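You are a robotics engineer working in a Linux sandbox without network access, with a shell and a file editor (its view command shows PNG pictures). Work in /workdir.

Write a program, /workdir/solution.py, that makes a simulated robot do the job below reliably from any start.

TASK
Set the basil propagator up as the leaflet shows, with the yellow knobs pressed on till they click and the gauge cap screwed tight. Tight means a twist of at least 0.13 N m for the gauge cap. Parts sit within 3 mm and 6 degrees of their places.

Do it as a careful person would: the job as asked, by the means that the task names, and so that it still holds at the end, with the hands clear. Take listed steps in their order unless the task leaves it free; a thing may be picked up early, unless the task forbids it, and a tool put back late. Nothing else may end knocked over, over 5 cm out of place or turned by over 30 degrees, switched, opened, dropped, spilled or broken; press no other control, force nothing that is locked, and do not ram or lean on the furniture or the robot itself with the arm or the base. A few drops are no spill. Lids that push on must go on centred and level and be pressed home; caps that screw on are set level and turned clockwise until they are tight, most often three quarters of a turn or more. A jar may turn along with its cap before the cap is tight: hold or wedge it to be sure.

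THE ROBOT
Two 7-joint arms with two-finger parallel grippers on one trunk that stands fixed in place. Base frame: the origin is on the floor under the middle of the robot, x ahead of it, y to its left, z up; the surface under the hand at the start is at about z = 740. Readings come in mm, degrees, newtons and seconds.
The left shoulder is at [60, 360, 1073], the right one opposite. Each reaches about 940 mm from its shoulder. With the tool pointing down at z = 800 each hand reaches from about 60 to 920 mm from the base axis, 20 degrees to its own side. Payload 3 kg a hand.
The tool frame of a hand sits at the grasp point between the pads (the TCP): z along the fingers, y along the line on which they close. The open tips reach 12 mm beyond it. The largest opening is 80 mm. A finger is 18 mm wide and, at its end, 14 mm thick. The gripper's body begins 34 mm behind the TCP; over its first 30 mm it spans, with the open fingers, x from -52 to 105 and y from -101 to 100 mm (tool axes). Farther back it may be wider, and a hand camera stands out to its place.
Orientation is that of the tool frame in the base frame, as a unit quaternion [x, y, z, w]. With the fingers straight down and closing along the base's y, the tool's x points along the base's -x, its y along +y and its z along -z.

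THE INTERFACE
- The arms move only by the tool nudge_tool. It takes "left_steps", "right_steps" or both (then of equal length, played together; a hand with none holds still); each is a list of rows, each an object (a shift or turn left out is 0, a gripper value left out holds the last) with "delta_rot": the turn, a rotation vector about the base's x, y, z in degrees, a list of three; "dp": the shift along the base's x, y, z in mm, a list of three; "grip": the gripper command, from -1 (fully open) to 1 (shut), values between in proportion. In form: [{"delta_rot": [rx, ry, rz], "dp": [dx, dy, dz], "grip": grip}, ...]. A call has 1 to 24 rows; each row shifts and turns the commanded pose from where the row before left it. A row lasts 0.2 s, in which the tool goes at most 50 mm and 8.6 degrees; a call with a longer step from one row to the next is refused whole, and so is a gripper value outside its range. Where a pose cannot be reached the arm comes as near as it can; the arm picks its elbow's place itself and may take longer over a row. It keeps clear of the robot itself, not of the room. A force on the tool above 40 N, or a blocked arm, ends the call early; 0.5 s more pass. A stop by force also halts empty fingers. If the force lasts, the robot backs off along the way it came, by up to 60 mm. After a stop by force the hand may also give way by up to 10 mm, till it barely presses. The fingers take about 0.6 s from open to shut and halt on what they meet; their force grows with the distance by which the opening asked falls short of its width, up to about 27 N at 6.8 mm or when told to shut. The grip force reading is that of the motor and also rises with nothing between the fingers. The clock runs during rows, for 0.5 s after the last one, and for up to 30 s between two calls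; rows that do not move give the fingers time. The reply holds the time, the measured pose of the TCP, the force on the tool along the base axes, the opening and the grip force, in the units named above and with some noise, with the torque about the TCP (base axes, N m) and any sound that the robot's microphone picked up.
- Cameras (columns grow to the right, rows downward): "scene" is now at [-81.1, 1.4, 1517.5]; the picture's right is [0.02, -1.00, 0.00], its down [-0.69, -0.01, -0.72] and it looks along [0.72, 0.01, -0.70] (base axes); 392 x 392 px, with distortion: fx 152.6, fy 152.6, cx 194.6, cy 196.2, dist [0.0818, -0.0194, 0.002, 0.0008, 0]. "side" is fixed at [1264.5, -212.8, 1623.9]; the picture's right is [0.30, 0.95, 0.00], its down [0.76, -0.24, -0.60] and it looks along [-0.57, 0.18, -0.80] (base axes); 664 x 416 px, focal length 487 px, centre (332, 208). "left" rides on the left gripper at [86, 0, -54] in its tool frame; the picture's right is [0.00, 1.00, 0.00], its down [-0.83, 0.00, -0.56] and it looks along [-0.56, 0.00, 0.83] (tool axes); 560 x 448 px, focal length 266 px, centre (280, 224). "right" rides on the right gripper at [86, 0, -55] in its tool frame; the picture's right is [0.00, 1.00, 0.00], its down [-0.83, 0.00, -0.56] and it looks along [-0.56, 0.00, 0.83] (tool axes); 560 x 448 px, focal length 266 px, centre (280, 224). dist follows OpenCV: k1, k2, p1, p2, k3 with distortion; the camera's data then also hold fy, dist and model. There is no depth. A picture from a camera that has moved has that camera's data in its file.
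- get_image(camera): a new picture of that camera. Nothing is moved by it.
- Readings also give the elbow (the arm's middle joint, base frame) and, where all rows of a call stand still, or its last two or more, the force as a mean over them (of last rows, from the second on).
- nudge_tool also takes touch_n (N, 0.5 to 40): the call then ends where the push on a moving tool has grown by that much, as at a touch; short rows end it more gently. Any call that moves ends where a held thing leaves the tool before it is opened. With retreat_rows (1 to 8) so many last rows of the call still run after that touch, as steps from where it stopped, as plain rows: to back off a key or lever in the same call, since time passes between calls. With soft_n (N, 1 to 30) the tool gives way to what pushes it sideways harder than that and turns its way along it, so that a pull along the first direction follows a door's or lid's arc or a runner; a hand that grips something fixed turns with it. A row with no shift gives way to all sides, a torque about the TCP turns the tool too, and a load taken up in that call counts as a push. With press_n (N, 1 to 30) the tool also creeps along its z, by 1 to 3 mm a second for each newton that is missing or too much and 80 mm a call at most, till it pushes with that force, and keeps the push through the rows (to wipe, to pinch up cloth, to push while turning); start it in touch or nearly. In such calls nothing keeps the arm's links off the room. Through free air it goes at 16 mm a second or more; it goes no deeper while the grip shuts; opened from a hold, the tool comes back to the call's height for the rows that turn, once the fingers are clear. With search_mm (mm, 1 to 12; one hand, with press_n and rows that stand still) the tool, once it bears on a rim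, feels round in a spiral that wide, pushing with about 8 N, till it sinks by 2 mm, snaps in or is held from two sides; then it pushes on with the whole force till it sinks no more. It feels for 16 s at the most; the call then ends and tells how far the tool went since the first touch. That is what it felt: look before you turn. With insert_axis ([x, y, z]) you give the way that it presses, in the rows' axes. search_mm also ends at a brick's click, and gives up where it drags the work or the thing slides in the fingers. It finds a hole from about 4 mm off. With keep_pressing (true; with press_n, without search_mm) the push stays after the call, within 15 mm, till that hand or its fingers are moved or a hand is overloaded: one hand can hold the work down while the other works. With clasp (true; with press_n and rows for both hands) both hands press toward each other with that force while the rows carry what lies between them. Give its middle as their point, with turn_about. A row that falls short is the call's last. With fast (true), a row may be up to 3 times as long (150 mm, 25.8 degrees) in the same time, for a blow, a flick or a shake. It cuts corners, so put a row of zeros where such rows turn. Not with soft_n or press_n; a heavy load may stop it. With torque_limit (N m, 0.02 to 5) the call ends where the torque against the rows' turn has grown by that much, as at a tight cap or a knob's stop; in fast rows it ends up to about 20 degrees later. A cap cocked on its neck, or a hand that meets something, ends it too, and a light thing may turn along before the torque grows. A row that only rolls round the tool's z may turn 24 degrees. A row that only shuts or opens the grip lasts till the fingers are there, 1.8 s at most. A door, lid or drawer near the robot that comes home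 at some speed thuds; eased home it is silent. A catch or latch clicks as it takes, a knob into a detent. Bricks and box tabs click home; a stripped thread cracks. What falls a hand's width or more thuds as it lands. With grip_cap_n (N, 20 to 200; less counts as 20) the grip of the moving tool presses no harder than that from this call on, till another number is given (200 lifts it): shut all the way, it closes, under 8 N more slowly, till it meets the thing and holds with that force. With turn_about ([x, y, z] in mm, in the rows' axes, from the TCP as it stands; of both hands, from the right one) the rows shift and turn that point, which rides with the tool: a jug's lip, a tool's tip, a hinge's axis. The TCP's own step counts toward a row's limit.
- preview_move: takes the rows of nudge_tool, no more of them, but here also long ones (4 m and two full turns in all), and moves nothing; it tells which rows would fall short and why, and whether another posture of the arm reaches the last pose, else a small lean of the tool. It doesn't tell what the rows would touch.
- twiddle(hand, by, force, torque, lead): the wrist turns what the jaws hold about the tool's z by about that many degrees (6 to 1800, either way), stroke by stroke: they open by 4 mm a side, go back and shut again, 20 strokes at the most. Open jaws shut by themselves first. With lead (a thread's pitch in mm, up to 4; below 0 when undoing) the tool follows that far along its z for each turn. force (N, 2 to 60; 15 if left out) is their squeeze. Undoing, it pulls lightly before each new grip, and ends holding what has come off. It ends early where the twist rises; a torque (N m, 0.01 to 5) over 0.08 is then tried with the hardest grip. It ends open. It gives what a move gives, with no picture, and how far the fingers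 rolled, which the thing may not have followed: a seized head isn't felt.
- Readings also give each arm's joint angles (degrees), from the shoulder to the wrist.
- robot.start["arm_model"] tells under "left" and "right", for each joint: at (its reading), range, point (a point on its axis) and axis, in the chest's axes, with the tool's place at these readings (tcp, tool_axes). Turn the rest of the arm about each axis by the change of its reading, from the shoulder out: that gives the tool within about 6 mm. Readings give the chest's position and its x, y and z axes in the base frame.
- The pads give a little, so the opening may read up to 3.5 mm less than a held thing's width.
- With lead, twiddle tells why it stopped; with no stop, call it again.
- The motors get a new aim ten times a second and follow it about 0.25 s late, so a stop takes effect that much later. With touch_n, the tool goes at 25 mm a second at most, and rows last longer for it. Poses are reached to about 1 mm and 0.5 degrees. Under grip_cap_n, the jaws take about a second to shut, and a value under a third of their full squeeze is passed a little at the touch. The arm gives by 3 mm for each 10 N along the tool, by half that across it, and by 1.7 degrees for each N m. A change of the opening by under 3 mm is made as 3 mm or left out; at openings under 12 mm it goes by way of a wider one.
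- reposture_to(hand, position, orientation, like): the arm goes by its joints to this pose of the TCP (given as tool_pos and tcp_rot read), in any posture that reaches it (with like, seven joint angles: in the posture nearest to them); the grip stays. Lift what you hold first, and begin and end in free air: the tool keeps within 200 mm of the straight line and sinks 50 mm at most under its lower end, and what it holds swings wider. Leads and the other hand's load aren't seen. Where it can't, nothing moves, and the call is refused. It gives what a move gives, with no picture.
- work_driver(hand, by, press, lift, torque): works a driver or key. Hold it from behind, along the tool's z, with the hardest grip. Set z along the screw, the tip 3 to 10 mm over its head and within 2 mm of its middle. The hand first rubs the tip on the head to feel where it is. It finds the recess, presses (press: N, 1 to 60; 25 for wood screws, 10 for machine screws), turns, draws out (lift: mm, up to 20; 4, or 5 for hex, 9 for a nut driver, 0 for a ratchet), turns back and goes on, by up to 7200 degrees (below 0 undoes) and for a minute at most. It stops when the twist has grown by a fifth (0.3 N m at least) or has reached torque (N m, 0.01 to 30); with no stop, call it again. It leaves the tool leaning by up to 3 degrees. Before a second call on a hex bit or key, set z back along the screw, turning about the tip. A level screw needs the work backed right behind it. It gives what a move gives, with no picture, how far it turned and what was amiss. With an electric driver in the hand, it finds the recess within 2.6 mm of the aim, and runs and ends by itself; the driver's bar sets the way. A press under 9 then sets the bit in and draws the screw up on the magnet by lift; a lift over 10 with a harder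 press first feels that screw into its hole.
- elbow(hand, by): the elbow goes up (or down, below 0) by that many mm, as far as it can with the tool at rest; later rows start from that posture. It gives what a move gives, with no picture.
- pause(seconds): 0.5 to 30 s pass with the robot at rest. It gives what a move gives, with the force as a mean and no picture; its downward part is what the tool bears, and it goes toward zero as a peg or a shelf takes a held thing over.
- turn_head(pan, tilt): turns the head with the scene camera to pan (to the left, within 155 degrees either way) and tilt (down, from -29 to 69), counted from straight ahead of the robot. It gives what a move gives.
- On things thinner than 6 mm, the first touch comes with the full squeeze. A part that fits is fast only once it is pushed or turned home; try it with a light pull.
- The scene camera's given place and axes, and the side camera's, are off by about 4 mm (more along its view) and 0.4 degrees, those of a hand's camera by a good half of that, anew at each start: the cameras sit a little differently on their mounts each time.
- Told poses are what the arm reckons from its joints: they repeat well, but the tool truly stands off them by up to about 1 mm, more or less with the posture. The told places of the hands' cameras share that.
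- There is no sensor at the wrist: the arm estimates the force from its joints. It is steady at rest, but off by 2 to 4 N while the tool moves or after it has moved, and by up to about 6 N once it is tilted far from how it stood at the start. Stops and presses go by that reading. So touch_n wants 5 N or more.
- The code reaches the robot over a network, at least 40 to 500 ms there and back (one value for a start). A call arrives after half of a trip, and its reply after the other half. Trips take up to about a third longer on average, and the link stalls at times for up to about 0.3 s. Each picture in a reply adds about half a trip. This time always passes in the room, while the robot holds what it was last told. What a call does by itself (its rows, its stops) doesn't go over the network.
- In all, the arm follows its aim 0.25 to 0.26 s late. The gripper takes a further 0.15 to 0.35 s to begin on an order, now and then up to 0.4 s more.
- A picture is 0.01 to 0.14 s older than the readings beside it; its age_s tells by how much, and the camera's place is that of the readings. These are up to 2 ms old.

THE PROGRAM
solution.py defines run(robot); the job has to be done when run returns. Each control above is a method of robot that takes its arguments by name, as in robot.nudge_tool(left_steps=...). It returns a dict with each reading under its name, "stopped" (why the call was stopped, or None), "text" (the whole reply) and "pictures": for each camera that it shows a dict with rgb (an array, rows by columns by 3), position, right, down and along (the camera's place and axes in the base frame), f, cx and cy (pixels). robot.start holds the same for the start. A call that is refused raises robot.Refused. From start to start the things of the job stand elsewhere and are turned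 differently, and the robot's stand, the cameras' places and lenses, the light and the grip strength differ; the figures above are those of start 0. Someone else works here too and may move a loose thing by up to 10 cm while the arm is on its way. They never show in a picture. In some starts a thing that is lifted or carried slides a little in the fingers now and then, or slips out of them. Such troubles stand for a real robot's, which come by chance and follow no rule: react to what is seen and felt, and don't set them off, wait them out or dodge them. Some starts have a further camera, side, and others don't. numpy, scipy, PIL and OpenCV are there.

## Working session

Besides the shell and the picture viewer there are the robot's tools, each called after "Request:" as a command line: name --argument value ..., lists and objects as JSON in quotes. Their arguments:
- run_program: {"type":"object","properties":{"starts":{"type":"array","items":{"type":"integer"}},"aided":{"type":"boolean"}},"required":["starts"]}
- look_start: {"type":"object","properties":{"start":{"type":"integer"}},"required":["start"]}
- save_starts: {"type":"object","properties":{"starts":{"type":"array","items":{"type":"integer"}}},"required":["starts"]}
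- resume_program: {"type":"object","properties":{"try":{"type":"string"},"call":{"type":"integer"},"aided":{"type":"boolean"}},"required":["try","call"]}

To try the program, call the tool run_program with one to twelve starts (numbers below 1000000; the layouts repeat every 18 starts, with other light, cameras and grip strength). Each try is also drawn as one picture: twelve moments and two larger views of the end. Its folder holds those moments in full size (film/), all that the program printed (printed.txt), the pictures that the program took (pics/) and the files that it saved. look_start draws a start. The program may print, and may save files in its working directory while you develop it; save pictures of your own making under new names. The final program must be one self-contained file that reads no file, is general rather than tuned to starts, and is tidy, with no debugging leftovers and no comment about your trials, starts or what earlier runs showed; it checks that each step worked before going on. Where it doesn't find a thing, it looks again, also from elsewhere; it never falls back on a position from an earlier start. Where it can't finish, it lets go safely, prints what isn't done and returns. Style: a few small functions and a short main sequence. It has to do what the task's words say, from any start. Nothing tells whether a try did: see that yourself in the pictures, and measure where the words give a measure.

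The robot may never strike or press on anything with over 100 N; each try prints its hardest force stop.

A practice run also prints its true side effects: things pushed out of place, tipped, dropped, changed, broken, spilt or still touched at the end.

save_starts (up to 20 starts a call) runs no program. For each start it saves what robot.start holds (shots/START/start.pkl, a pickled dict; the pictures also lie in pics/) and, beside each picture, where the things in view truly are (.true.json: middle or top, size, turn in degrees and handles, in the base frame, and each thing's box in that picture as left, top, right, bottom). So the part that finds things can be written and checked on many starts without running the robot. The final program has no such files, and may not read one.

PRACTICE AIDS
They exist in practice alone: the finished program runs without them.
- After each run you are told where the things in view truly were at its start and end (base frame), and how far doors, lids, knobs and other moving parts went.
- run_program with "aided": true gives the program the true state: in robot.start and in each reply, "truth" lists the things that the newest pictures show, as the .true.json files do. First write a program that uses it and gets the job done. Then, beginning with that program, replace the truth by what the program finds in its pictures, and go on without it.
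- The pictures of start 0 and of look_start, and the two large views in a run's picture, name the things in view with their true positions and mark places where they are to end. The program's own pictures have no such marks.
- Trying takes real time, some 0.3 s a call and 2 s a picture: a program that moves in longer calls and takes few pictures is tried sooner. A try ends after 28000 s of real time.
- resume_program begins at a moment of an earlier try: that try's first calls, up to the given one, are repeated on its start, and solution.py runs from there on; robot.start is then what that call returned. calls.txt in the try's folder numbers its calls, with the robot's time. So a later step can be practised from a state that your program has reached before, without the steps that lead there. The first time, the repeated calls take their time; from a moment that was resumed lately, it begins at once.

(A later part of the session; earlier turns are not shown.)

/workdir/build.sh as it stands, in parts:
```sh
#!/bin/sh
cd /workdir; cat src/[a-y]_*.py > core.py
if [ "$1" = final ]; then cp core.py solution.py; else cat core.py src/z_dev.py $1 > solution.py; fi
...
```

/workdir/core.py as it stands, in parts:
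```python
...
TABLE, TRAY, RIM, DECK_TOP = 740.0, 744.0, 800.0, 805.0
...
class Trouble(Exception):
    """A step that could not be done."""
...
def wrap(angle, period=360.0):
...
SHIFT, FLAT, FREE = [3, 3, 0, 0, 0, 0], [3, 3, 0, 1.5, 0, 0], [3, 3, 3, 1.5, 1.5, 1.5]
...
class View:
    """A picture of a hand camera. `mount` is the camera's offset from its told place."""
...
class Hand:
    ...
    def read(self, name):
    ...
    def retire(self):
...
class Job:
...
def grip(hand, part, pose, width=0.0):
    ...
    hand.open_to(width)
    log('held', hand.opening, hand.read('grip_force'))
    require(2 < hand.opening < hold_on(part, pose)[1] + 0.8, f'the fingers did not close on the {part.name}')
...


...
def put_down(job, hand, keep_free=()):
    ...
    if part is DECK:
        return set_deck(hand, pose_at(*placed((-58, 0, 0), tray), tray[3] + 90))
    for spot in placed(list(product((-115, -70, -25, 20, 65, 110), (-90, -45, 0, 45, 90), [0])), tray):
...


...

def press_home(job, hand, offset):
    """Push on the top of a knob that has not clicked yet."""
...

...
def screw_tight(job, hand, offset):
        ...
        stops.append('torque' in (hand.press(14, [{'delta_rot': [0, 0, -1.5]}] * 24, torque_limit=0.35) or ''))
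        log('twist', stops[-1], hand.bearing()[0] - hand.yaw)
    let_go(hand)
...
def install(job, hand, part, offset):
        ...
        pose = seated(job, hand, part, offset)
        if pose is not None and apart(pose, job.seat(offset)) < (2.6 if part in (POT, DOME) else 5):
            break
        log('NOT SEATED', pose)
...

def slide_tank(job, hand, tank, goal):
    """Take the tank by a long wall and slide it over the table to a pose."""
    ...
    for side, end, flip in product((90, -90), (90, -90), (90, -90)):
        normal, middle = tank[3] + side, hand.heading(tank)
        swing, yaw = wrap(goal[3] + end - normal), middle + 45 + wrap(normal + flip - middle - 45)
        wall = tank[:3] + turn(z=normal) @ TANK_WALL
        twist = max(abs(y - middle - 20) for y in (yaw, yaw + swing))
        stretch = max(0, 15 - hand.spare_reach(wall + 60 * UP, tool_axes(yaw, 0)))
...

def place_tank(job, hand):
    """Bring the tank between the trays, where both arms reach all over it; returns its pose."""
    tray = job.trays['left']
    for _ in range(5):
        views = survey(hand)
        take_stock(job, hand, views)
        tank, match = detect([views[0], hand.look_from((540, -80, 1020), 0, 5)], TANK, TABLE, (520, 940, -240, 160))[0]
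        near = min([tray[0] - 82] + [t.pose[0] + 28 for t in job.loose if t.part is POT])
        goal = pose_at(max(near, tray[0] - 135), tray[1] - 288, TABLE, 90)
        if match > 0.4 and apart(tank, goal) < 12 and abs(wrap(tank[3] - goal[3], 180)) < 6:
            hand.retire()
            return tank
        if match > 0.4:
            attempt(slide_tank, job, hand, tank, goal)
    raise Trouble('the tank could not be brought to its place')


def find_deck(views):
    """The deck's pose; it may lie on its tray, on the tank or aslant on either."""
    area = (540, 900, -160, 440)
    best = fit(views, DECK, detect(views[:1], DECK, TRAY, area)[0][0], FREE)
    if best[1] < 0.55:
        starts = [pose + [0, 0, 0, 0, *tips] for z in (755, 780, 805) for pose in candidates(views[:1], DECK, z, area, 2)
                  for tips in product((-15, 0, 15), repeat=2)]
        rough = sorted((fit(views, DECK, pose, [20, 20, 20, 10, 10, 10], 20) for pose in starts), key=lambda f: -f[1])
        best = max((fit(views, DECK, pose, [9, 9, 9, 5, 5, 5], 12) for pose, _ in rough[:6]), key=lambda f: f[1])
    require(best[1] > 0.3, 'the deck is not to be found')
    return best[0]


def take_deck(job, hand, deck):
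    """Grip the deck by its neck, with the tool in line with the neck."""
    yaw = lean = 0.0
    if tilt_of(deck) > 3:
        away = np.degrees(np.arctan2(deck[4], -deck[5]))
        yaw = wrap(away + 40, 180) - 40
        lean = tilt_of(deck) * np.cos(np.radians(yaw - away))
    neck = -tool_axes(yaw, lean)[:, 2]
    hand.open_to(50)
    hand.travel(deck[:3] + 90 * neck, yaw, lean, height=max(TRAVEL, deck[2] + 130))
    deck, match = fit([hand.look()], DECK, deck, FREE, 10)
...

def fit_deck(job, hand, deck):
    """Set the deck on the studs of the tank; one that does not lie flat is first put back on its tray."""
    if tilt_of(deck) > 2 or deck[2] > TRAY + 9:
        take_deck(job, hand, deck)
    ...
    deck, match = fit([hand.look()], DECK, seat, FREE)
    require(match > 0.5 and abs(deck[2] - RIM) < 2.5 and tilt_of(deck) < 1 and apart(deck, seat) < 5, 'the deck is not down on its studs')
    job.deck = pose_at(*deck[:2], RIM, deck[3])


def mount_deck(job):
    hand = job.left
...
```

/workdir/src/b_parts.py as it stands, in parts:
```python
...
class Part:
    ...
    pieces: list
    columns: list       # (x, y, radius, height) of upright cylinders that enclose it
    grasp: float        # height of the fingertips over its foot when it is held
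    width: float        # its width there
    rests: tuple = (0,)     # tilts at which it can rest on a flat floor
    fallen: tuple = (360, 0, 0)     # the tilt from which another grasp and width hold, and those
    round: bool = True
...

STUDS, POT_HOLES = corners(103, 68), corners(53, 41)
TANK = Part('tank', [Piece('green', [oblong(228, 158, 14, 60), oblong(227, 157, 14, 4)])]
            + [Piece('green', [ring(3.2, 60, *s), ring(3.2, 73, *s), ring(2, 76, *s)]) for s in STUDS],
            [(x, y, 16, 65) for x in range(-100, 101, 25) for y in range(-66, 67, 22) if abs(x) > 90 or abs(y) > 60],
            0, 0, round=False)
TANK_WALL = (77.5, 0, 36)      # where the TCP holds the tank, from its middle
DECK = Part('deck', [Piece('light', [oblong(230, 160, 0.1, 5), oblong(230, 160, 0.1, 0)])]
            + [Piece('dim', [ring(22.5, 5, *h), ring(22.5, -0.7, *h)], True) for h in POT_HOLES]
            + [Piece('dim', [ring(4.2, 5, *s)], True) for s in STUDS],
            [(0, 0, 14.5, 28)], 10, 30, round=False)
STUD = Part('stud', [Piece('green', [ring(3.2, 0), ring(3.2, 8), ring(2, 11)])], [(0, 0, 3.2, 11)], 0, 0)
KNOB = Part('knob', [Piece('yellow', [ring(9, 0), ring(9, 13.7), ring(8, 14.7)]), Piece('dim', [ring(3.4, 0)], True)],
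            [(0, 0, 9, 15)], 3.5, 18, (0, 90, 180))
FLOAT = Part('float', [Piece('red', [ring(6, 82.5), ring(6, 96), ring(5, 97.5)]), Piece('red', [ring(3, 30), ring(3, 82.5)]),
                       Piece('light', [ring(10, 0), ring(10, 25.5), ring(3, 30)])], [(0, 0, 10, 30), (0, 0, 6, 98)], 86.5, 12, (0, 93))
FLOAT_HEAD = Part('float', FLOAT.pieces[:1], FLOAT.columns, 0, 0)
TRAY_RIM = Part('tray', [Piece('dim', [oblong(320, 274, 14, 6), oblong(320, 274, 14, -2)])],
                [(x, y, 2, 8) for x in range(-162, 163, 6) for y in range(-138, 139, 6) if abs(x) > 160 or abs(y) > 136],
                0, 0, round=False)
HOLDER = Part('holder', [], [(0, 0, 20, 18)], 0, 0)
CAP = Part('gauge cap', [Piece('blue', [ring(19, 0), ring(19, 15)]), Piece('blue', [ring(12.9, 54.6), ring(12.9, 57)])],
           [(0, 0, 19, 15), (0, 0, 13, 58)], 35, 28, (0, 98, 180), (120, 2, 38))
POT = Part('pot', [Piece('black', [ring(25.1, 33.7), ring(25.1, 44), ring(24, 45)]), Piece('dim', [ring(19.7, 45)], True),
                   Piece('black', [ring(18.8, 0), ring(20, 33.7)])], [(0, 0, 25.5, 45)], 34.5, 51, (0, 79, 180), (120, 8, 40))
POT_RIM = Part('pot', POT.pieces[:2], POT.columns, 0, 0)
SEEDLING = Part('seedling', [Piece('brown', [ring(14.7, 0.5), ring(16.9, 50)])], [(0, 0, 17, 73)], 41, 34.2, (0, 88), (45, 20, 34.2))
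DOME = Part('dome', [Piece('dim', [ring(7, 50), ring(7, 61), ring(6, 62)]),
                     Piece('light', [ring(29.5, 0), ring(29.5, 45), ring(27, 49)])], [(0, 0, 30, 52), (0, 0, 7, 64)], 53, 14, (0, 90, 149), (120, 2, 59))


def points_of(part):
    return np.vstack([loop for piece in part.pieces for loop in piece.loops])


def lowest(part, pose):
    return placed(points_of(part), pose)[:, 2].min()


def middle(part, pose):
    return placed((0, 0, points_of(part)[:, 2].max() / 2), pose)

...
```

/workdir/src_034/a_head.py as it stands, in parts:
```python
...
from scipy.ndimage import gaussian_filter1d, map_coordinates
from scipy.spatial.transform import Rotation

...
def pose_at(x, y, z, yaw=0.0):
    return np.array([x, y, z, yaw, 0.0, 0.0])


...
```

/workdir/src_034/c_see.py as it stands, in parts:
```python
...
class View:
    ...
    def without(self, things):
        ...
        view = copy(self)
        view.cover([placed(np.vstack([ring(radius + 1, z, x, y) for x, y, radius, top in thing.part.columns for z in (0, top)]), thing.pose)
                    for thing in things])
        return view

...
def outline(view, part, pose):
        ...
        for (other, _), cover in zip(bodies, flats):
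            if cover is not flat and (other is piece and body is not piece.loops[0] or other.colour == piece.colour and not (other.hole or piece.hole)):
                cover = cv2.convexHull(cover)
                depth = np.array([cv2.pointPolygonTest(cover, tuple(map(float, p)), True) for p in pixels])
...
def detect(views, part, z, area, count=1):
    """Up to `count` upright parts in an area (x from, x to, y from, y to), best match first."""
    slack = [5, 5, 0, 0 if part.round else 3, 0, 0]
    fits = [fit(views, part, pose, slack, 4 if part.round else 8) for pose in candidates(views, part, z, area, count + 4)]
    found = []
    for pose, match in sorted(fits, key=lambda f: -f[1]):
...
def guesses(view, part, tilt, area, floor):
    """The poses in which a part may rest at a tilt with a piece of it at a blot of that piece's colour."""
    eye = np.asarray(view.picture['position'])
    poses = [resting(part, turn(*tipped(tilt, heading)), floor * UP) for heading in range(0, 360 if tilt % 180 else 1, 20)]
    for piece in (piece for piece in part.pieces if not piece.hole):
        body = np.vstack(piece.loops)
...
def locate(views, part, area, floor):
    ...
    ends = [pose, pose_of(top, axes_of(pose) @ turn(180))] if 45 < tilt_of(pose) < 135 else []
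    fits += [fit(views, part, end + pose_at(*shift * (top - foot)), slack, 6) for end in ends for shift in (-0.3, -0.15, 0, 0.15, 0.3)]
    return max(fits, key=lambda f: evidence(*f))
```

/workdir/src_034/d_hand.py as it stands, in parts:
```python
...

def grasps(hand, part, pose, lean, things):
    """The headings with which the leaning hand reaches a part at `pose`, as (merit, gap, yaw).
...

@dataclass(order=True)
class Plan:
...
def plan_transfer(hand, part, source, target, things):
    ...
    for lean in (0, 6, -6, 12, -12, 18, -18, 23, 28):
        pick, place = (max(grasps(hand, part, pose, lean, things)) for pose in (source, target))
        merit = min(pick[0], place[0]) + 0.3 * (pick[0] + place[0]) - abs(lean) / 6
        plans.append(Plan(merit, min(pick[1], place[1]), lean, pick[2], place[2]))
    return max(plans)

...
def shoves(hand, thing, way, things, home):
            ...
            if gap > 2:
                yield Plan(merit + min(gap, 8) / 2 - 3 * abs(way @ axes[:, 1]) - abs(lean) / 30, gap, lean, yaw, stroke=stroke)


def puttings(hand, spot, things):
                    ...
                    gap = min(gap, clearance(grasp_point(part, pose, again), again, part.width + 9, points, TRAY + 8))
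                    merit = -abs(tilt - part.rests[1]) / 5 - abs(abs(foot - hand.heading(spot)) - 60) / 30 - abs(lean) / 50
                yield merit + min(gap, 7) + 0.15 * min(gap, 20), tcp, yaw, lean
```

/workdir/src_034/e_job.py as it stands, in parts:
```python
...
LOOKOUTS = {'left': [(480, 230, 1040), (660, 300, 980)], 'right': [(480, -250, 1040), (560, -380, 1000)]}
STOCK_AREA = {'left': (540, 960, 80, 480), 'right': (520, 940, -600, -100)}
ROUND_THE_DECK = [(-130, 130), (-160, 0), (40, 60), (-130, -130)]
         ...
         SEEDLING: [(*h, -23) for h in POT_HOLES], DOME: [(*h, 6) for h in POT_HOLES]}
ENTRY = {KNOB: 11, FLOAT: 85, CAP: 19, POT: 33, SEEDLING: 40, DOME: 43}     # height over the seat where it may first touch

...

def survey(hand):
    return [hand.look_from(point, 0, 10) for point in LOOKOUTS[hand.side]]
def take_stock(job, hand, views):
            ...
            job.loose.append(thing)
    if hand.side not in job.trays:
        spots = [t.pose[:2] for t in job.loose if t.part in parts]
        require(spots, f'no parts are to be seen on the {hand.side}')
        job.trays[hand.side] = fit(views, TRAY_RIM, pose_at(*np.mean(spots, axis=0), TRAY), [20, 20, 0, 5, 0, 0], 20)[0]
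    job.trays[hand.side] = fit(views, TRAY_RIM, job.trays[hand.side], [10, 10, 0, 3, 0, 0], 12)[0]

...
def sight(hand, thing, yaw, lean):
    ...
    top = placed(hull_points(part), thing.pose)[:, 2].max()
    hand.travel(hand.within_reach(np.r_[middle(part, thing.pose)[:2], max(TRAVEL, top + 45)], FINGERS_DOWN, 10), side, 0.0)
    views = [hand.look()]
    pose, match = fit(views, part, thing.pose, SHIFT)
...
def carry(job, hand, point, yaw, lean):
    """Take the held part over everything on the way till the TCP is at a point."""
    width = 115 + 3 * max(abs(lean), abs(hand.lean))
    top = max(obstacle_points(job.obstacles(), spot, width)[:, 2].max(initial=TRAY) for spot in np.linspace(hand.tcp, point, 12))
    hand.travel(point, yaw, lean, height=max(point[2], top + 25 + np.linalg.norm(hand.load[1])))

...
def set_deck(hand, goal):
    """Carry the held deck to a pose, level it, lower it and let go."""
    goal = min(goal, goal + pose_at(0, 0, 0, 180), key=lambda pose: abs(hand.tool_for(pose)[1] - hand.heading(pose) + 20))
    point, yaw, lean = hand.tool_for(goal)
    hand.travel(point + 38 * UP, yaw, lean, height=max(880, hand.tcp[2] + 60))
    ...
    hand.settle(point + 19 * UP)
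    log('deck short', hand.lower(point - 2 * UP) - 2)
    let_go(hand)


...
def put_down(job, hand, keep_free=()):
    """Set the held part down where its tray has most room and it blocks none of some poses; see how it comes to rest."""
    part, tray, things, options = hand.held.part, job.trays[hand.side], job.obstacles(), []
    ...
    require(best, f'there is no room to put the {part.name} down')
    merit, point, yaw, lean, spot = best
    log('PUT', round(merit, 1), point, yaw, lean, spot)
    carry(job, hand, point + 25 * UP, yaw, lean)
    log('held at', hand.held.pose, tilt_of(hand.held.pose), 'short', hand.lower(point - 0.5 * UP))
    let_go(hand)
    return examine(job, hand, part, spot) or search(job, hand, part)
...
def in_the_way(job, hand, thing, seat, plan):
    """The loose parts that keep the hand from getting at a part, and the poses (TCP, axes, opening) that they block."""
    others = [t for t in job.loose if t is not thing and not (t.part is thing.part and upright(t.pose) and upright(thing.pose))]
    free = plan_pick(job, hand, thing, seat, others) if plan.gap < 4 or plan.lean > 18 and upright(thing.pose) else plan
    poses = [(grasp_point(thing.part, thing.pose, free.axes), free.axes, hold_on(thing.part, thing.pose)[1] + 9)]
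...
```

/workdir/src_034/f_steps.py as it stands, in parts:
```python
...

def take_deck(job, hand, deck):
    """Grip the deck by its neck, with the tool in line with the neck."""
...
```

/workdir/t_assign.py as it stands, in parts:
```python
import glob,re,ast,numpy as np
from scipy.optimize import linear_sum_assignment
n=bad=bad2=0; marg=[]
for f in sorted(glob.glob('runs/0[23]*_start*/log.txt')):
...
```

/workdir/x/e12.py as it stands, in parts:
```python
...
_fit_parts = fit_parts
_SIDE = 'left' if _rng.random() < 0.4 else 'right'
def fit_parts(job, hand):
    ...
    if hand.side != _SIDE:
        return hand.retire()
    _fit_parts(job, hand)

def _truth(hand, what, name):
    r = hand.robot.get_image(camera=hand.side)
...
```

```bash
cd /workdir; cat > /tmp/ed1.py <<'E'
import sys; sys.path.insert(0,'/workdir')
from ed import *
sub('a_head.py', "from scipy.spatial.transform", "from scipy.optimize import linear_sum_assignment\nfrom scipy.spatial.transform")

# ---- parts
between('b_parts.py', "STUDS, POT_HOLES =", "def points_of", '''STUDS, POT_HOLES = corners(103, 68), corners(53, 41)
TANK_WALL = (77.5, 0, 36)      # where the TCP holds the tank, from its middle
TANK = Part('tank',
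            [Piece('green', [oblong(228, 158, 14, 60), oblong(227, 157, 14, 4)])]
            + [Piece('green', [ring(3.2, 60, *s), ring(3.2, 73, *s), ring(2, 76, *s)]) for s in STUDS],
            [(x, y, 16, 65) for x, y in product(range(-100, 101, 25), range(-66, 67, 22)) if abs(x) > 90 or abs(y) > 60],
            round=False)
DECK = Part('deck',
            [Piece('light', [oblong(230, 160, 0.1, 5), oblong(230, 160, 0.1, 0)])]
            + [Piece('dim', [ring(22.5, 5, *h), ring(22.5, -0.7, *h)], hole=True) for h in POT_HOLES]
            + [Piece('dim', [ring(4.2, 5, *s)], hole=True) for s in STUDS],
            [(0, 0, 14.5, 28)], grasp=10, width=30, round=False)
KNOB = Part('knob',
            [Piece('yellow', [ring(9, 0), ring(9, 13.7), ring(8, 14.7)]), Piece('dim', [ring(3.4, 0)], hole=True)],
            [(0, 0, 9, 15)], grasp=3.5, width=18, rests=(0, 90, 180))
FLOAT = Part('float',
             [Piece('red', [ring(6, 82.5), ring(6, 96), ring(5, 97.5)]), Piece('red', [ring(3, 30), ring(3, 82.5)]),
              Piece('light', [ring(10, 0), ring(10, 25.5), ring(3, 30)])],
             [(0, 0, 10, 30), (0, 0, 6, 98)], grasp=86.5, width=12, rests=(0, 93))
CAP = Part('gauge cap',
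           [Piece('blue', [ring(19, 0), ring(19, 15)]), Piece('blue', [ring(12.9, 54.6), ring(12.9, 57)])],
           [(0, 0, 19, 15), (0, 0, 13, 58)], grasp=35, width=28, rests=(0, 98, 180), fallen=(120, 2, 38))
POT = Part('pot',
           [Piece('black', [ring(25.1, 33.7), ring(25.1, 44), ring(24, 45)]), Piece('dim', [ring(19.7, 45)], hole=True),
            Piece('black', [ring(18.8, 0), ring(20, 33.7)])],
           [(0, 0, 25.5, 45)], grasp=34.5, width=51, rests=(0, 79, 180), fallen=(120, 8, 40))
SEEDLING = Part('seedling',
                [Piece('brown', [ring(14.7, 0.5), ring(16.9, 50)])],
                [(0, 0, 17, 73)], grasp=41, width=34.2, rests=(0, 88), fallen=(45, 20, 34.2))
DOME = Part('dome',
            [Piece('dim', [ring(7, 50), ring(7, 61), ring(6, 62)]),
             Piece('light', [ring(29.5, 0), ring(29.5, 45), ring(27, 49)])],
            [(0, 0, 30, 52), (0, 0, 7, 64)], grasp=53, width=14, rests=(0, 90, 149), fallen=(120, 2, 59))

# What is only looked at or kept clear of.
STUD = Part('stud', [Piece('green', [ring(3.2, 0), ring(3.2, 8), ring(2, 11)])], [(0, 0, 3.2, 11)])
FLOAT_HEAD = Part('float', FLOAT.pieces[:1], FLOAT.columns)
POT_RIM = Part('pot', POT.pieces[:2], POT.columns)
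HOLDER = Part('holder', [], [(0, 0, 20, 18)])
TRAY_RIM = Part('tray',
                [Piece('dim', [oblong(320, 274, 14, 6), oblong(320, 274, 14, -2)])],
                [(x, y, 2, 8) for x, y in product(range(-162, 163, 6), range(-138, 139, 6))
                 if abs(x) > 160 or abs(y) > 136],
                round=False)


''')
sub('b_parts.py', """            [(x, y, 16, 65) for x, y in product(range(-100, 101, 25), range(-66, 67, 22)) if abs(x) > 90 or abs(y) > 60],
""", """            [(x, y, 16, 65) for x, y in product(range(-100, 101, 25), range(-66, 67, 22))
             if abs(x) > 90 or abs(y) > 60],
""")
sub('b_parts.py', """    columns: list       # (x, y, radius, height) of upright cylinders that enclose it
    grasp: float        # height of the fingertips over its foot when it is held
    width: float        # its width there
    rests: tuple = (0,)     # tilts at which it can rest on a flat floor
""", """    columns: list                   # (x, y, radius, height) of upright cylinders that enclose it
    grasp: float = 0                # height of the fingertips over its foot when it is held
    width: float = 0                # its width there
    rests: tuple = (0,)             # tilts at which it can rest on a flat floor
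""")

# ---- seeing
sub('c_see.py', """        view.cover([placed(np.vstack([ring(radius + 1, z, x, y) for x, y, radius, top in thing.part.columns for z in (0, top)]), thing.pose)
                    for thing in things])
""", """        view.cover([placed(np.vstack([ring(radius + 1, z, x, y) for x, y, radius, top in thing.part.columns
                                      for z in (0, top)]), thing.pose) for thing in things])
""")
sub('c_see.py', """            if cover is not flat and (other is piece and body is not piece.loops[0] or other.colour == piece.colour and not (other.hole or piece.hole)):
""", """            same_hole = other is piece and body is not piece.loops[0]
            same_colour = other.colour == piece.colour and not (other.hole or piece.hole)
            if cover is not flat and (same_hole or same_colour):
""")
sub('c_see.py', """    slack = [5, 5, 0, 0 if part.round else 3, 0, 0]
    fits = [fit(views, part, pose, slack, 4 if part.round else 8) for pose in candidates(views, part, z, area, count + 4)]
""", """    slack, reach = ([5, 5, 0, 0, 0, 0], 4) if part.round else ([5, 5, 0, 3, 0, 0], 8)
    fits = [fit(views, part, pose, slack, reach) for pose in candidates(views, part, z, area, count + 4)]
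""")
sub('c_see.py', '''"""Up to `count` upright parts in an area (x from, x to, y from, y to), best match first."""''',
 '''"""What may be one of `count` upright parts in an area (x from, x to, y from, y to), as (pose, match), best first."""''')
sub('c_see.py', '''"""What may be one of `count` upright parts in an area (x from, x to, y from, y to), as (pose, match), best first."""''',
 '''"""Where `count` upright parts may be in an area (x from, x to, y from, y to), as (pose, match), best first."""''')
sub('c_see.py', """    eye = np.asarray(view.picture['position'])
    poses = [resting(part, turn(*tipped(tilt, heading)), floor * UP) for heading in range(0, 360 if tilt % 180 else 1, 20)]
""", """    eye, headings = np.asarray(view.picture['position']), range(0, 360, 20) if tilt % 180 else [0]
    poses = [resting(part, turn(*tipped(tilt, heading)), floor * UP) for heading in headings]
""")
sub('c_see.py', """    fits += [fit(views, part, end + pose_at(*shift * (top - foot)), slack, 6) for end in ends for shift in (-0.3, -0.15, 0, 0.15, 0.3)]
""", """    fits += [fit(views, part, end + pose_at(*shift * (top - foot)), slack, 6)
             for end, shift in product(ends, (-0.3, -0.15, 0, 0.15, 0.3))]
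""")

# ---- hand
between('d_hand.py', "    return np.array([\n        [(-9.5", "@cache", """    fingers = [[(-9.5, -half - 15, -10), (9.5, half + 15, 12)], [(-11, -half - 21, -18), (11, half + 21, -10)],
               [(-11, -half - 26, -35), (11, half + 26, -18)]]
    body = [[(-22, -103, -60), (22, 103, -34)], [(-28, -103, -120), (28, 103, -60)], [(-53, -18, -90), (-20, 18, -46)]]
    wrist = [[(-45, -45, -150), (45, 45, -95)], [(-60, -60, -270), (60, 60, -150)]]
    camera = [[(72, -15, -88), (107, 15, -51)], [(20, -9, -102), (90, 9, -70)]]
    return np.array(fingers + body + wrist + camera)


""")
between('d_hand.py', "def grasps(", "@dataclass(order=True)", '''def surroundings(pose, things, within):
    """The points near a part that the hand must clear, and those of low rims, which only make a grip shallow."""
    over_pots = pose[2] > RIM and not upright(pose)
    things = [t for t in things if not (t.part is POT and apart(t.pose, pose) < 5)
              and not (t.part is TANK and pose[2] > RIM - 40 and upright(pose))]
    rims = [t for t in things if t.part is TRAY_RIM or t.part is POT and t.pose[2] > TRAY + 16 and over_pots]
    return obstacle_points([t for t in things if t not in rims], pose, within), obstacle_points(rims, pose, within)


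def grasp_headings(hand, part, pose):
    """The headings (yaw, skew) with which the fingers close on a part; a lying knob may be taken endwise or askew."""
    yaws = hand.yaws(pose)
    if upright(pose) or tilt_of(pose) >= 170:
        return [(yaw, 0) for yaw in yaws]
    turns = product((0, 90, 180, 270), (0, -30, 30)) if part is KNOB else [(0, 0), (180, 0)]
    ways = [(hand.unwound(direction(axes_of(pose)[:, 2]) + by + skew, pose), skew) for by, skew in turns]
    return [(yaw, skew) for yaw, skew in ways if yaws.min() <= yaw <= yaws.max()]


def grasps(hand, part, pose, lean, things):
    """The headings with which the leaning hand reaches a part at `pose`, as (merit, gap, yaw).

    A shallow grip will do, unless a thin part lies on its side."""
    hard, soft = surroundings(pose, things, 130 + 4 * abs(lean))
    floor = DECK_TOP if lowest(part, pose) > TRAY + 16 else TRAY + 8
    opening, options = hold_on(part, pose)[1] + 9, [(-99.0, -99.0, 0.0)]
    for yaw, skew in grasp_headings(hand, part, pose):
        axes = tool_axes(yaw, lean)
        tcp = grasp_point(part, pose, axes)
        if hand.spare_reach(tcp, axes) > 0:
            thin = opening < 30 and 45 < tilt_of(pose) < 135 and abs(axes_of(pose)[:, 2] @ axes[:, 1]) <= 0.7
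            gap = clearance(tcp, axes, opening, hard, floor)
            room = min(gap, gap_to(soft, tcp, axes, opening) + (0 if thin else 4))
            twist = abs(yaw - hand.heading(pose)) / 60 + abs(skew) / 5
            options.append((min(room, 7) + 0.15 * min(room, 14) - twist, gap, yaw))
    return options


''')
sub('d_hand.py', """                yield Plan(merit + min(gap, 8) / 2 - 3 * abs(way @ axes[:, 1]) - abs(lean) / 30, gap, lean, yaw, stroke=stroke)
""", """                ease = min(gap, 8) / 2 - 3 * abs(way @ axes[:, 1]) - abs(lean) / 30
                yield Plan(merit + ease, gap, lean, yaw, stroke=stroke)
""")
sub('d_hand.py', """                    merit = -abs(tilt - part.rests[1]) / 5 - abs(abs(foot - hand.heading(spot)) - 60) / 30 - abs(lean) / 50
""", """                    twist = abs(abs(foot - hand.heading(spot)) - 60)
                    merit = -abs(tilt - part.rests[1]) / 5 - twist / 30 - abs(lean) / 50
""")

# ---- job
sub('e_job.py', "ENTRY = {KNOB: 11, FLOAT: 85, CAP: 19, POT: 33, SEEDLING: 40, DOME: 43}     # height over the seat where it may first touch",
 "# The height over its seat at which a part may first touch.\nENTRY = {KNOB: 11, FLOAT: 85, CAP: 19, POT: 33, SEEDLING: 40, DOME: 43}")
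sub('e_job.py', """    hand.travel(hand.within_reach(np.r_[middle(part, thing.pose)[:2], max(TRAVEL, top + 45)], FINGERS_DOWN, 10), side, 0.0)
""", """    above = np.r_[middle(part, thing.pose)[:2], max(TRAVEL, top + 45)]
    hand.travel(hand.within_reach(above, FINGERS_DOWN, 10), side, 0.0)
""")
sub('e_job.py', """    width = 115 + 3 * max(abs(lean), abs(hand.lean))
    top = max(obstacle_points(job.obstacles(), spot, width)[:, 2].max(initial=TRAY) for spot in np.linspace(hand.tcp, point, 12))
""", """    width, way = 115 + 3 * max(abs(lean), abs(hand.lean)), np.linspace(hand.tcp, point, 12)
    top = max(obstacle_points(job.obstacles(), spot, width)[:, 2].max(initial=TRAY) for spot in way)
""")
sub('e_job.py', """    goal = min(goal, goal + pose_at(0, 0, 0, 180), key=lambda pose: abs(hand.tool_for(pose)[1] - hand.heading(pose) + 20))
""", """    either_way = goal, goal + pose_at(0, 0, 0, 180)
    goal = min(either_way, key=lambda pose: abs(hand.tool_for(pose)[1] - hand.heading(pose) + 20))
""")
sub('e_job.py', "    log('deck short', hand.lower(point - 2 * UP) - 2)\n", "    hand.lower(point - 2 * UP)\n    log('deck short', hand.tcp[2] - point[2])\n")
sub('e_job.py', '''"""Set the held part down where its tray has most room and it blocks none of some poses; see how it comes to rest."""''',
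 '''"""Set the held part down where its tray has most room and it blocks none of some poses; see how it ends up."""''')
sub('e_job.py', """    merit, point, yaw, lean, spot = best
    log('PUT', round(merit, 1), point, yaw, lean, spot)
""", """    point, yaw, lean, spot = best[1:]
    log('PUT', round(best[0], 1), point, yaw, lean, spot)
""")
sub('e_job.py', "    log('held at', hand.held.pose, tilt_of(hand.held.pose), 'short', hand.lower(point - 0.5 * UP))\n",
 "    log('held at', hand.held.pose, tilt_of(hand.held.pose))\n    hand.lower(point - 0.5 * UP)\n    log('short', hand.tcp[2] - point[2])\n")
sub('e_job.py', """    others = [t for t in job.loose if t is not thing and not (t.part is thing.part and upright(t.pose) and upright(thing.pose))]
""", """    alike = [t for t in job.loose if t.part is thing.part and upright(t.pose) and upright(thing.pose)]
    others = [t for t in job.loose if t is not thing and t not in alike]
""")
between('e_job.py', "def survey(hand)", "    if hand.side not in job.trays", '''def survey(hand, repeat=0):
    """Two pictures of the hand's side of the table; a repeated survey takes them from elsewhere."""
    shift = np.multiply(ELSEWHERE[repeat % len(ELSEWHERE)], (1, hand.sign, 1))
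    return [hand.look_from(point + shift, 0, 10) for point in LOOKOUTS[hand.side]]


def sort_out(found, wanted):
    """Choose from (match, thing) one thing a spot, so that the wanted parts match best as a set."""
    def best(part, spot):
        there = [(match, t) for match, t in found if t.part is part and apart(t.pose, spot) <= 17]
        return max(there, key=lambda f: f[0], default=(0, None))

    poses = [thing.pose for _, thing in found]
    spots = [pose for i, pose in enumerate(poses) if all(apart(pose, other) > 17 for other in poses[:i])]
    table = [[best(part, spot) for spot in spots] for part in wanted]
    rows, columns = linear_sum_assignment([[match for match, _ in row] for row in table], maximize=True)
    return [table[row][column][1] for row, column in zip(rows, columns) if table[row][column][1]]


def take_stock(job, hand, views):
    """Find the tray on this hand's side and the parts that stand on it."""
    parts, views = STOCK[hand.side], [view.without(job.on_deck()) for view in views]
    found = [(match, Thing(part, pose)) for part in parts
             for pose, match in detect(views, part, TRAY, STOCK_AREA[hand.side], len(SEATS[part])) if match > 0.35]
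    things = sort_out(found, [part for part in parts for _ in SEATS[part]])
    for thing in things:
        thing.pose = fit(views, thing.part, thing.pose, [3, 3, 2, 0, 0, 0], 3)[0]
    job.loose = [t for t in job.loose if t.part not in parts] + things
''')
sub('e_job.py', """        spots = [t.pose[:2] for t in job.loose if t.part in parts]
        require(spots, f'no parts are to be seen on the {hand.side}')
        job.trays[hand.side] = fit(views, TRAY_RIM, pose_at(*np.mean(spots, axis=0), TRAY), [20, 20, 0, 5, 0, 0], 20)[0]
""", """        require(things, f'no parts are to be seen on the {hand.side}')
        centre = pose_at(*np.mean([t.pose[:2] for t in things], axis=0), TRAY)
        job.trays[hand.side] = fit(views, TRAY_RIM, centre, [20, 20, 0, 5, 0, 0], 20)[0]
""")
sub('e_job.py', "STOCK_AREA =", "ELSEWHERE = [(0, 0, 0), (30, -60, -20), (20, 50, 0)]\nSTOCK_AREA =")
E
python3 /tmp/ed1.py && sed -n 1,12p src/e_job.py | cut -c1-140
```

```text
# ---------------------------------------------------------------- keeping track of the parts

LOOKOUTS = {'left': [(480, 230, 1040), (660, 300, 980)], 'right': [(480, -250, 1040), (560, -380, 1000)]}
ELSEWHERE = [(0, 0, 0), (30, -60, -20), (20, 50, 0)]
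STOCK_AREA = {'left': (540, 960, 80, 480), 'right': (520, 940, -600, -100)}
ROUND_THE_DECK = [(-130, 130), (-160, 0), (40, 60), (-130, -130)]
STOCK = {'left': (KNOB, FLOAT, CAP), 'right': (POT, SEEDLING, DOME)}
SEATS = {KNOB: [(*s, 5) for s in STUDS], FLOAT: [(0, 0, -56)], CAP: [(0, 0, 22)], POT: [(*h, -28) for h in POT_HOLES],
         SEEDLING: [(*h, -23) for h in POT_HOLES], DOME: [(*h, 6) for h in POT_HOLES]}
# The height over its seat at which a part may first touch.
ENTRY = {KNOB: 11, FLOAT: 85, CAP: 19, POT: 33, SEEDLING: 40, DOME: 43}
```

```bash
cd /workdir; cat > /tmp/ed2.py <<'E'
import sys; sys.path.insert(0,'/workdir')
from ed import *
between('f_steps.py', "def place_tank(", "def take_deck(", '''def place_tank(job, hand):
    """Bring the tank between the trays, where both arms reach all over it; returns its pose."""
    tray = job.trays['left']
    for repeat in range(5):
        views = survey(hand)
        take_stock(job, hand, views)
        views[1] = hand.look_from(np.add(TANK_LOOKOUT, ELSEWHERE[repeat % len(ELSEWHERE)]), 0, 5)
        tank, match = detect(views, TANK, TABLE, TANK_AREA)[0]
        near = min([tray[0] - 82] + [t.pose[0] + 28 for t in job.loose if t.part is POT])
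        goal = pose_at(max(near, tray[0] - 135), tray[1] - 288, TABLE, 90)
        if match > 0.4 and apart(tank, goal) < 12 and abs(wrap(tank[3] - goal[3], 180)) < 6:
            hand.retire()
            return tank
        if match > 0.4:
            attempt(slide_tank, job, hand, tank, goal)
    raise Trouble('the tank could not be brought to its place')


def find_deck(views):
    """The deck's pose; it may lie on its tray, on the tank or aslant on either."""
    best = fit(views, DECK, detect(views[:1], DECK, TRAY, DECK_AREA)[0][0], FREE)
    if best[1] < 0.55:
        spots = [pose for z in (755, 780, 805) for pose in candidates(views[:1], DECK, z, DECK_AREA, 2)]
        starts = [pose + [0, 0, 0, 0, *tips] for pose in spots for tips in product((-15, 0, 15), repeat=2)]
        rough = sorted((fit(views, DECK, pose, [20, 20, 20, 10, 10, 10], 20) for pose in starts), key=lambda f: -f[1])
        best = max((fit(views, DECK, pose, [9, 9, 9, 5, 5, 5], 12) for pose, _ in rough[:6]), key=lambda f: f[1])
    require(best[1] > 0.3, 'the deck is not to be found')
    return best[0]


def survey_left(job, hand, repeat):
    """Find the deck and, the first time, the tray that it lies on with its parts; returns the deck's pose."""
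    views = survey(hand, repeat)
    deck = find_deck(views)
    if not job.trays:
        yaw = wrap(deck[3] + 90, 180)
        job.trays['left'] = pose_at(*(deck[:3] - turn(z=yaw) @ DECK_ON_TRAY)[:2], TRAY, yaw)
        take_stock(job, hand, views)
        job.fixed = [Thing(HOLDER, t.pose) for t in job.loose if t.part is FLOAT]
    return deck


''')
between('f_steps.py', "def fit_deck(", "    if tilt_of(deck) > 2 or", '''def fit_deck(job, hand, repeat):
    """Set the deck on the studs of the tank; one that does not lie flat is first put back on its tray."""
    deck = survey_left(job, hand, repeat)
''')
sub('f_steps.py', """    require(match > 0.5 and abs(deck[2] - RIM) < 2.5 and tilt_of(deck) < 1 and apart(deck, seat) < 5, 'the deck is not down on its studs')
""", """    down = abs(deck[2] - RIM) < 2.5 and tilt_of(deck) < 1 and apart(deck, seat) < 5
    require(match > 0.5 and down, 'the deck is not down on its studs')
""")
between('f_steps.py', "def mount_deck(", None, '''def mount_deck(job, hand):
    for repeat in range(7):
        attempt(fit_deck, job, hand, repeat)
        if job.deck is not None:
            return
    raise Trouble('the deck could not be set on the tank')


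def fit_parts(job, hand):
    """Fit this hand's parts, kind after kind, the farthest seat first."""
    job.deck = at_deck(lambda *_: calibrate(hand, job.deck, job.on_deck()), job, hand)
    take_stock(job, hand, survey(hand))
    for part in STOCK[hand.side]:
        for offset in sorted(SEATS[part], key=lambda o: -apart(job.seat(o), hand.shoulder)):
            install(job, hand, part, offset)


def check_domes(job, hand):
    """The domes stand loose, so see that none has been knocked aside since it was set down."""
    for offset in SEATS[DOME]:
        if not in_place(job, DOME, offset, seated(job, hand, DOME, offset)):
            job.fitted.remove((DOME, offset))
            install(job, hand, DOME, offset)


def give_up(job, trouble):
    """Let go safely and tell what is left to do."""
    for hand in (job.left, job.right):
        with suppress(Trouble, hand.robot.Refused):
            free_hand(job, hand)
            hand.retire()
    parts = [f'{len(job.missing(part))} x {part.name}' for part in SEATS if job.missing(part)]
    print(f'Stopped: {trouble}. Not fitted: {", ".join(["the deck"] * (job.deck is None) + parts) or "nothing"}.')


def run(robot):
    job = Job(robot)
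    try:
        mount_deck(job, job.left)
        fit_parts(job, job.left)
        job.left.retire()
        fit_parts(job, job.right)
        check_domes(job, job.right)
        job.right.retire()
        print('The propagator is set up.')
    except (Trouble, robot.Refused) as trouble:
        give_up(job, trouble)
''')
sub('f_steps.py', "def slide_tank(", "TANK_LOOKOUT = (540, -80, 1020)\nTANK_AREA, DECK_AREA = (520, 940, -240, 160), (540, 900, -160, 440)\n\n\ndef slide_tank(")
sub('f_steps.py', """        normal, middle = tank[3] + side, hand.heading(tank)
        swing, yaw = wrap(goal[3] + end - normal), middle + 45 + wrap(normal + flip - middle - 45)
""", """        normal, ahead = tank[3] + side, hand.heading(tank)
        swing, yaw = wrap(goal[3] + end - normal), ahead + 45 + wrap(normal + flip - ahead - 45)
""")
sub('f_steps.py', "abs(y - middle - 20)", "abs(y - ahead - 20)")
sub('e_job.py', "pose_at(*placed((-58, 0, 0), tray), tray[3] + 90)", "pose_at(*placed(DECK_ON_TRAY, tray), tray[3] + 90)")
sub('b_parts.py', "TANK_WALL = (77.5, 0, 36)      # where the TCP holds the tank, from its middle\n", "TANK_WALL = (77.5, 0, 36)       # where the TCP holds the tank, from its middle\nDECK_ON_TRAY = (-58, 0, 0)      # the room for the deck, from the middle of its tray\n")
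sub('e_job.py', "def press_home(", '''def in_place(job, part, offset, pose):
    """Whether a part stands at its seat; pots and domes have play there, while the others are guided home."""
    return pose is not None and apart(pose, job.seat(offset)) < (2.6 if part in (POT, DOME) else 5)


def press_home(''')
sub('e_job.py', "        if pose is not None and apart(pose, job.seat(offset)) < (2.6 if part in (POT, DOME) else 5):\n", "        if in_place(job, part, offset, pose):\n")
E
python3 /tmp/ed2.py; cat > strip.py <<'E'
"""core.py without its log calls -> final.py, with a few checks"""
import ast, builtins, re
src = open('core.py').read(); lines = src.split('\n'); drop = set()
for n in ast.walk(ast.parse(src)):
    if isinstance(n, ast.Expr) and isinstance(n.value, ast.Call) and getattr(n.value.func, 'id', '') == 'log':
        calls = {ast.unparse(c.func) for a in n.value.args for c in ast.walk(a) if isinstance(c, ast.Call)}
        assert calls <= {'round', 'np.array', 'dump', 'hand.read', 'tilt_of', 'hand.bearing'} or all('split' in c for c in calls), calls
        drop |= set(range(n.lineno - 1, n.end_lineno))
out = '\n'.join(l for i, l in enumerate(lines) if i not in drop)
out = re.sub(r'\n+(# -{20,})', r'\n\n\n\1', out).rstrip('\n') + '\n'
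open('final.py', 'w').write(out)
tree = ast.parse(out)
loads = [n.id for n in ast.walk(tree) if isinstance(n, ast.Name) and isinstance(n.ctx, ast.Load)] + [n.attr for n in ast.walk(tree) if isinstance(n, ast.Attribute)]
stores = {n.id for n in ast.walk(tree) if isinstance(n, ast.Name) and isinstance(n.ctx, ast.Store)} | {n.name for n in ast.walk(tree) if isinstance(n, (ast.FunctionDef, ast.ClassDef, ast.ExceptHandler))} \
    | {a.arg for n in ast.walk(tree) if isinstance(n, ast.arguments) for a in n.args + n.kwonlyargs + [x for x in (n.vararg, n.kwarg) if x]} | {(a.asname or a.name) for n in ast.walk(tree) if isinstance(n, (ast.Import, ast.ImportFrom)) for a in n.names}
print('undefined', {n.id for n in ast.walk(tree) if isinstance(n, ast.Name)} - stores - set(dir(builtins)))
print('unused', stores - set(loads))
for f in ast.walk(tree):
    if isinstance(f, ast.FunctionDef):
        st = {n.id for n in ast.walk(f) if isinstance(n, ast.Name) and isinstance(n.ctx, ast.Store)} | {a.arg for a in f.args.args}
        ld = {n.id for n in ast.walk(f) if isinstance(n, ast.Name) and isinstance(n.ctx, ast.Load)}
        if st - ld - {'_', 'self'}: print(' unused in', f.name, st - ld - {'_', 'self'})
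        top = {n.name for n in tree.body if isinstance(n, ast.FunctionDef)}
        if st & top: print(' shadows in', f.name, st & top)
print('long', [i + 1 for i, l in enumerate(out.split('\n')) if len(l) > 120], 'lines', out.count('\n'))
E
cat > build.sh <<'E'
#!/bin/sh
cd /workdir; cat src/[a-y]_*.py > core.py; python3 strip.py
if [ "$1" = final ]; then cp final.py solution.py; else cat core.py src/z_dev.py $1 > solution.py; fi
python3 -m py_compile solution.py
E
./build.sh
```

```text
undefined set()
unused {'_', '__init__'}
 shadows in plan_transfer {'pick'}
 unused in slide_tank {'job'}
 unused in take_deck {'job'}
long [] lines 1469
```

```bash
cd /workdir; cat > /tmp/ed3.py <<'E'
import sys; sys.path.insert(0,'/workdir')
from ed import *
sub('f_steps.py', "take_deck(job, hand, deck)", "take_deck(hand, deck)", 0)
sub('d_hand.py', """        pick, place = (max(grasps(hand, part, pose, lean, things)) for pose in (source, target))
        merit = min(pick[0], place[0]) + 0.3 * (pick[0] + place[0]) - abs(lean) / 6
        plans.append(Plan(merit, min(pick[1], place[1]), lean, pick[2], place[2]))
""", """        merits, gaps, yaws = zip(*(max(grasps(hand, part, pose, lean, things)) for pose in (source, target)))
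        plans.append(Plan(min(merits) + 0.3 * sum(merits) - abs(lean) / 6, min(gaps), lean, *yaws))
""")
E
python3 /tmp/ed3.py; ./build.sh; cat > t_stock.py <<'E'
from tq import *
def view(run,n):
    d=pickle.load(open(f'runs/{run}/v{n:03d}.pkl','rb')); p=d['pic']; p['rgb']=cv2.imdecode(p['rgb'],-1)
    return View(p,d['tcp'],d['axes'],d['opening'],d['mount'])
for run,a,side in [('023_start223',6,'right'),('023_start223',14,'right'),('034_start290',6,'right'),('034_start290',10,'right'),('034_start286',10,'right'),('034_start286',1,'left')]:
    job=Job(Fake()); t0=time.time()
    take_stock(job,getattr(job,side),[view(run,a),view(run,a+1)])
    print(run,a,len(job.loose),f'{time.time()-t0:.1f}s',job.trays[side]); print('   ',[(t.part.name[0],int(t.pose[0]),int(t.pose[1])) for t in job.loose])
print(sort_out([], [POT,POT]))
E
python3 t_stock.py
# the planner must give the same answers as before
cat > t_same.py <<'E'
import glob,re,subprocess
from tq import *
n=bad=0
for run in ['034_start291','034_start290','033_start276','032_start268','032_start269']:
    fs=glob.glob(f'runs/{run}/log.txt')
    if not fs: continue
    for l in open(fs[0]):
        if l.startswith('FETCH') and run.startswith('034'):
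            k=int(re.search(r'job(\d+)',l)[1]); name=re.match(r'FETCH (.*?) \[',l)[1]
            job,hand=load(run,k); xy=[float(x) for x in l.split('[')[2].split()[:2]]
            t=min((t for t in job.loose if t.part.name==name),key=lambda t:apart(t.pose,xy))
            off=sorted(job.missing(t.part),key=lambda o:-apart(job.seat(o),hand.shoulder))[0]
            p=plan_pick(job,hand,t,job.seat(off)); old=np.array([float(x) for x in l.split('[')[1].split(']')[0].split()])
            n+=1
            if np.abs(old-[p.lean,p.pick_yaw,p.place_yaw,p.gap]).max()>0.11: bad+=1; print(run,k,old,p)
print(n,bad)
E
python3 t_same.py
```

```text
undefined set()
unused {'__init__', '_'}
 unused in slide_tank {'job'}
long [] lines 1468
023_start223 6 12 1.0s [ 731.1 -300.8  744.    -5.3    0.     0. ]
    [('p', 853, -226), ('p', 620, -204), ('p', 775, -219), ('p', 697, -212), ('s', 689, -294), ('s', 846, -308), ('s', 768, -301), ('s', 612, -286), ('d', 682, -378), ('d', 604, -371), ('d', 759, -385), ('d', 838, -393)]
023_start223 14 12 1.0s [ 730.8 -300.6  744.    -5.3    0.     0. ]
    [('p', 853, -226), ('p', 775, -219), ('p', 620, -204), ('p', 697, -212), ('s', 847, -308), ('s', 768, -300), ('s', 689, -294), ('s', 612, -286), ('d', 681, -378), ('d', 604, -371), ('d', 758, -385), ('d', 837, -392)]
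034_start290 6 12 0.9s [ 736.1 -348.6  744.    -2.5    0.     0. ]
    [('p', 776, -264), ('p', 855, -267), ('p', 619, -257), ('p', 697, -260), ('s', 615, -339), ('s', 694, -343), ('s', 852, -350), ('s', 773, -346), ('d', 690, -428), ('d', 769, -432), ('d', 612, -424), ('d', 848, -435)]
034_start290 10 12 1.0s [ 736.3 -348.5  744.    -2.5    0.     0. ]
    [('p', 776, -264), ('p', 854, -267), ('p', 619, -257), ('p', 697, -261), ('s', 615, -339), ('s', 694, -343), ('s', 852, -350), ('s', 772, -346), ('d', 690, -428), ('d', 768, -431), ('d', 611, -424), ('d', 847, -435)]
034_start286 10 12 0.9s [ 728.  -356.9  744.    -0.9    0.     0. ]
    [('p', 845, -273), ('p', 765, -272), ('p', 687, -271), ('p', 609, -270), ('s', 686, -353), ('s', 607, -351), ('s', 765, -354), ('s', 844, -355), ('d', 685, -438), ('d', 606, -436), ('d', 763, -439), ('d', 842, -441)]
034_start286 1 6 0.6s [820.1 247.3 744.    2.7   0.    0. ]
    [('k', 809, 216), ('k', 812, 157), ('k', 829, 369), ('k', 792, 320), ('f', 864, 299), ('g', 868, 199)]
[]
034_start290 8 [ 0.  17.7 20.7  7.5] Plan(merit=np.float64(12.927723510335586), gap=np.float64(6.943845322828544), lean=0, pick_yaw=np.float64(7.747901070266691), place_yaw=np.float64(20.736223222285886), stroke=None)
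39 1
```

```bash
cd /workdir; grep FETCH runs/034_start290/log.txt | sed -n 7,10p; mkdir -p /tmp/old && cat src_034/[a-y]_*.py > /tmp/old/core.py && cp tq.py t_same.py /tmp/old/ && python3 /tmp/old/t_same.py
```

```text
FETCH pot [  0.  -49.9  20.7  11. ] [ 623.5 -259.4  742.7    0.     0.     0. ] job007
FETCH pot [ 0.  17.7 20.7  7.5] [ 646.2 -280.4  743.4    0.     0.     0. ] job008
FETCH pot [  0.   18.6 -17.    6.8] [ 701.6 -262.9  742.7    0.     0.     0. ] job009
FETCH pot [  0.   67.4 -15.5   8.4] [ 779.8 -266.4  742.3    0.     0.     0. ] job010
034_start290 8 [ 0.  17.7 20.7  7.5] Plan(merit=np.float64(12.927723510335586), gap=np.float64(6.943845322828544), lean=0, pick_yaw=np.float64(7.747901070266691), place_yaw=np.float64(20.736223222285886), stroke=None)
39 1
```

```bash
cd /workdir; python3 - <<'E'
s=open('x/e12.py').read()
s=s[:s.index('def _truth')]
s=s.replace("< 0.4 else 'right'","< 0.55 else 'right'").replace("        return hand.retire()\n","        return\n")
s+='''_check = check_domes
def check_domes(job, hand):
    log('CHECK DOMES')
    if _SIDE == 'right': _check(job, hand)
'''
open('x/e15.py','w').write(s)
E
./build.sh x/e15.py; tail -20 solution.py; cp -r src src_035
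```

```text
undefined set()
unused {'__init__', '_'}
 unused in slide_tank {'job'}
long [] lines 1468
    try:
        _install(job, hand, part, offset)
    except Trouble as t:
        log('GAVE UP', part.name, t); print('GAVE UP', part.name, t)
        free_hand(job, hand)
        job.fitted.append((part, offset))
        job.loose = [x for x in job.loose if x.part is not part or job.missing(part)]

_fit_parts = fit_parts
_SIDE = 'left' if _rng.random() < 0.55 else 'right'
def fit_parts(job, hand):
    log('SIDE', _SIDE)
    if hand.side != _SIDE:
        return
    _fit_parts(job, hand)

_check = check_domes
def check_domes(job, hand):
    log('CHECK DOMES')
    if _SIDE == 'right': _check(job, hand)
```

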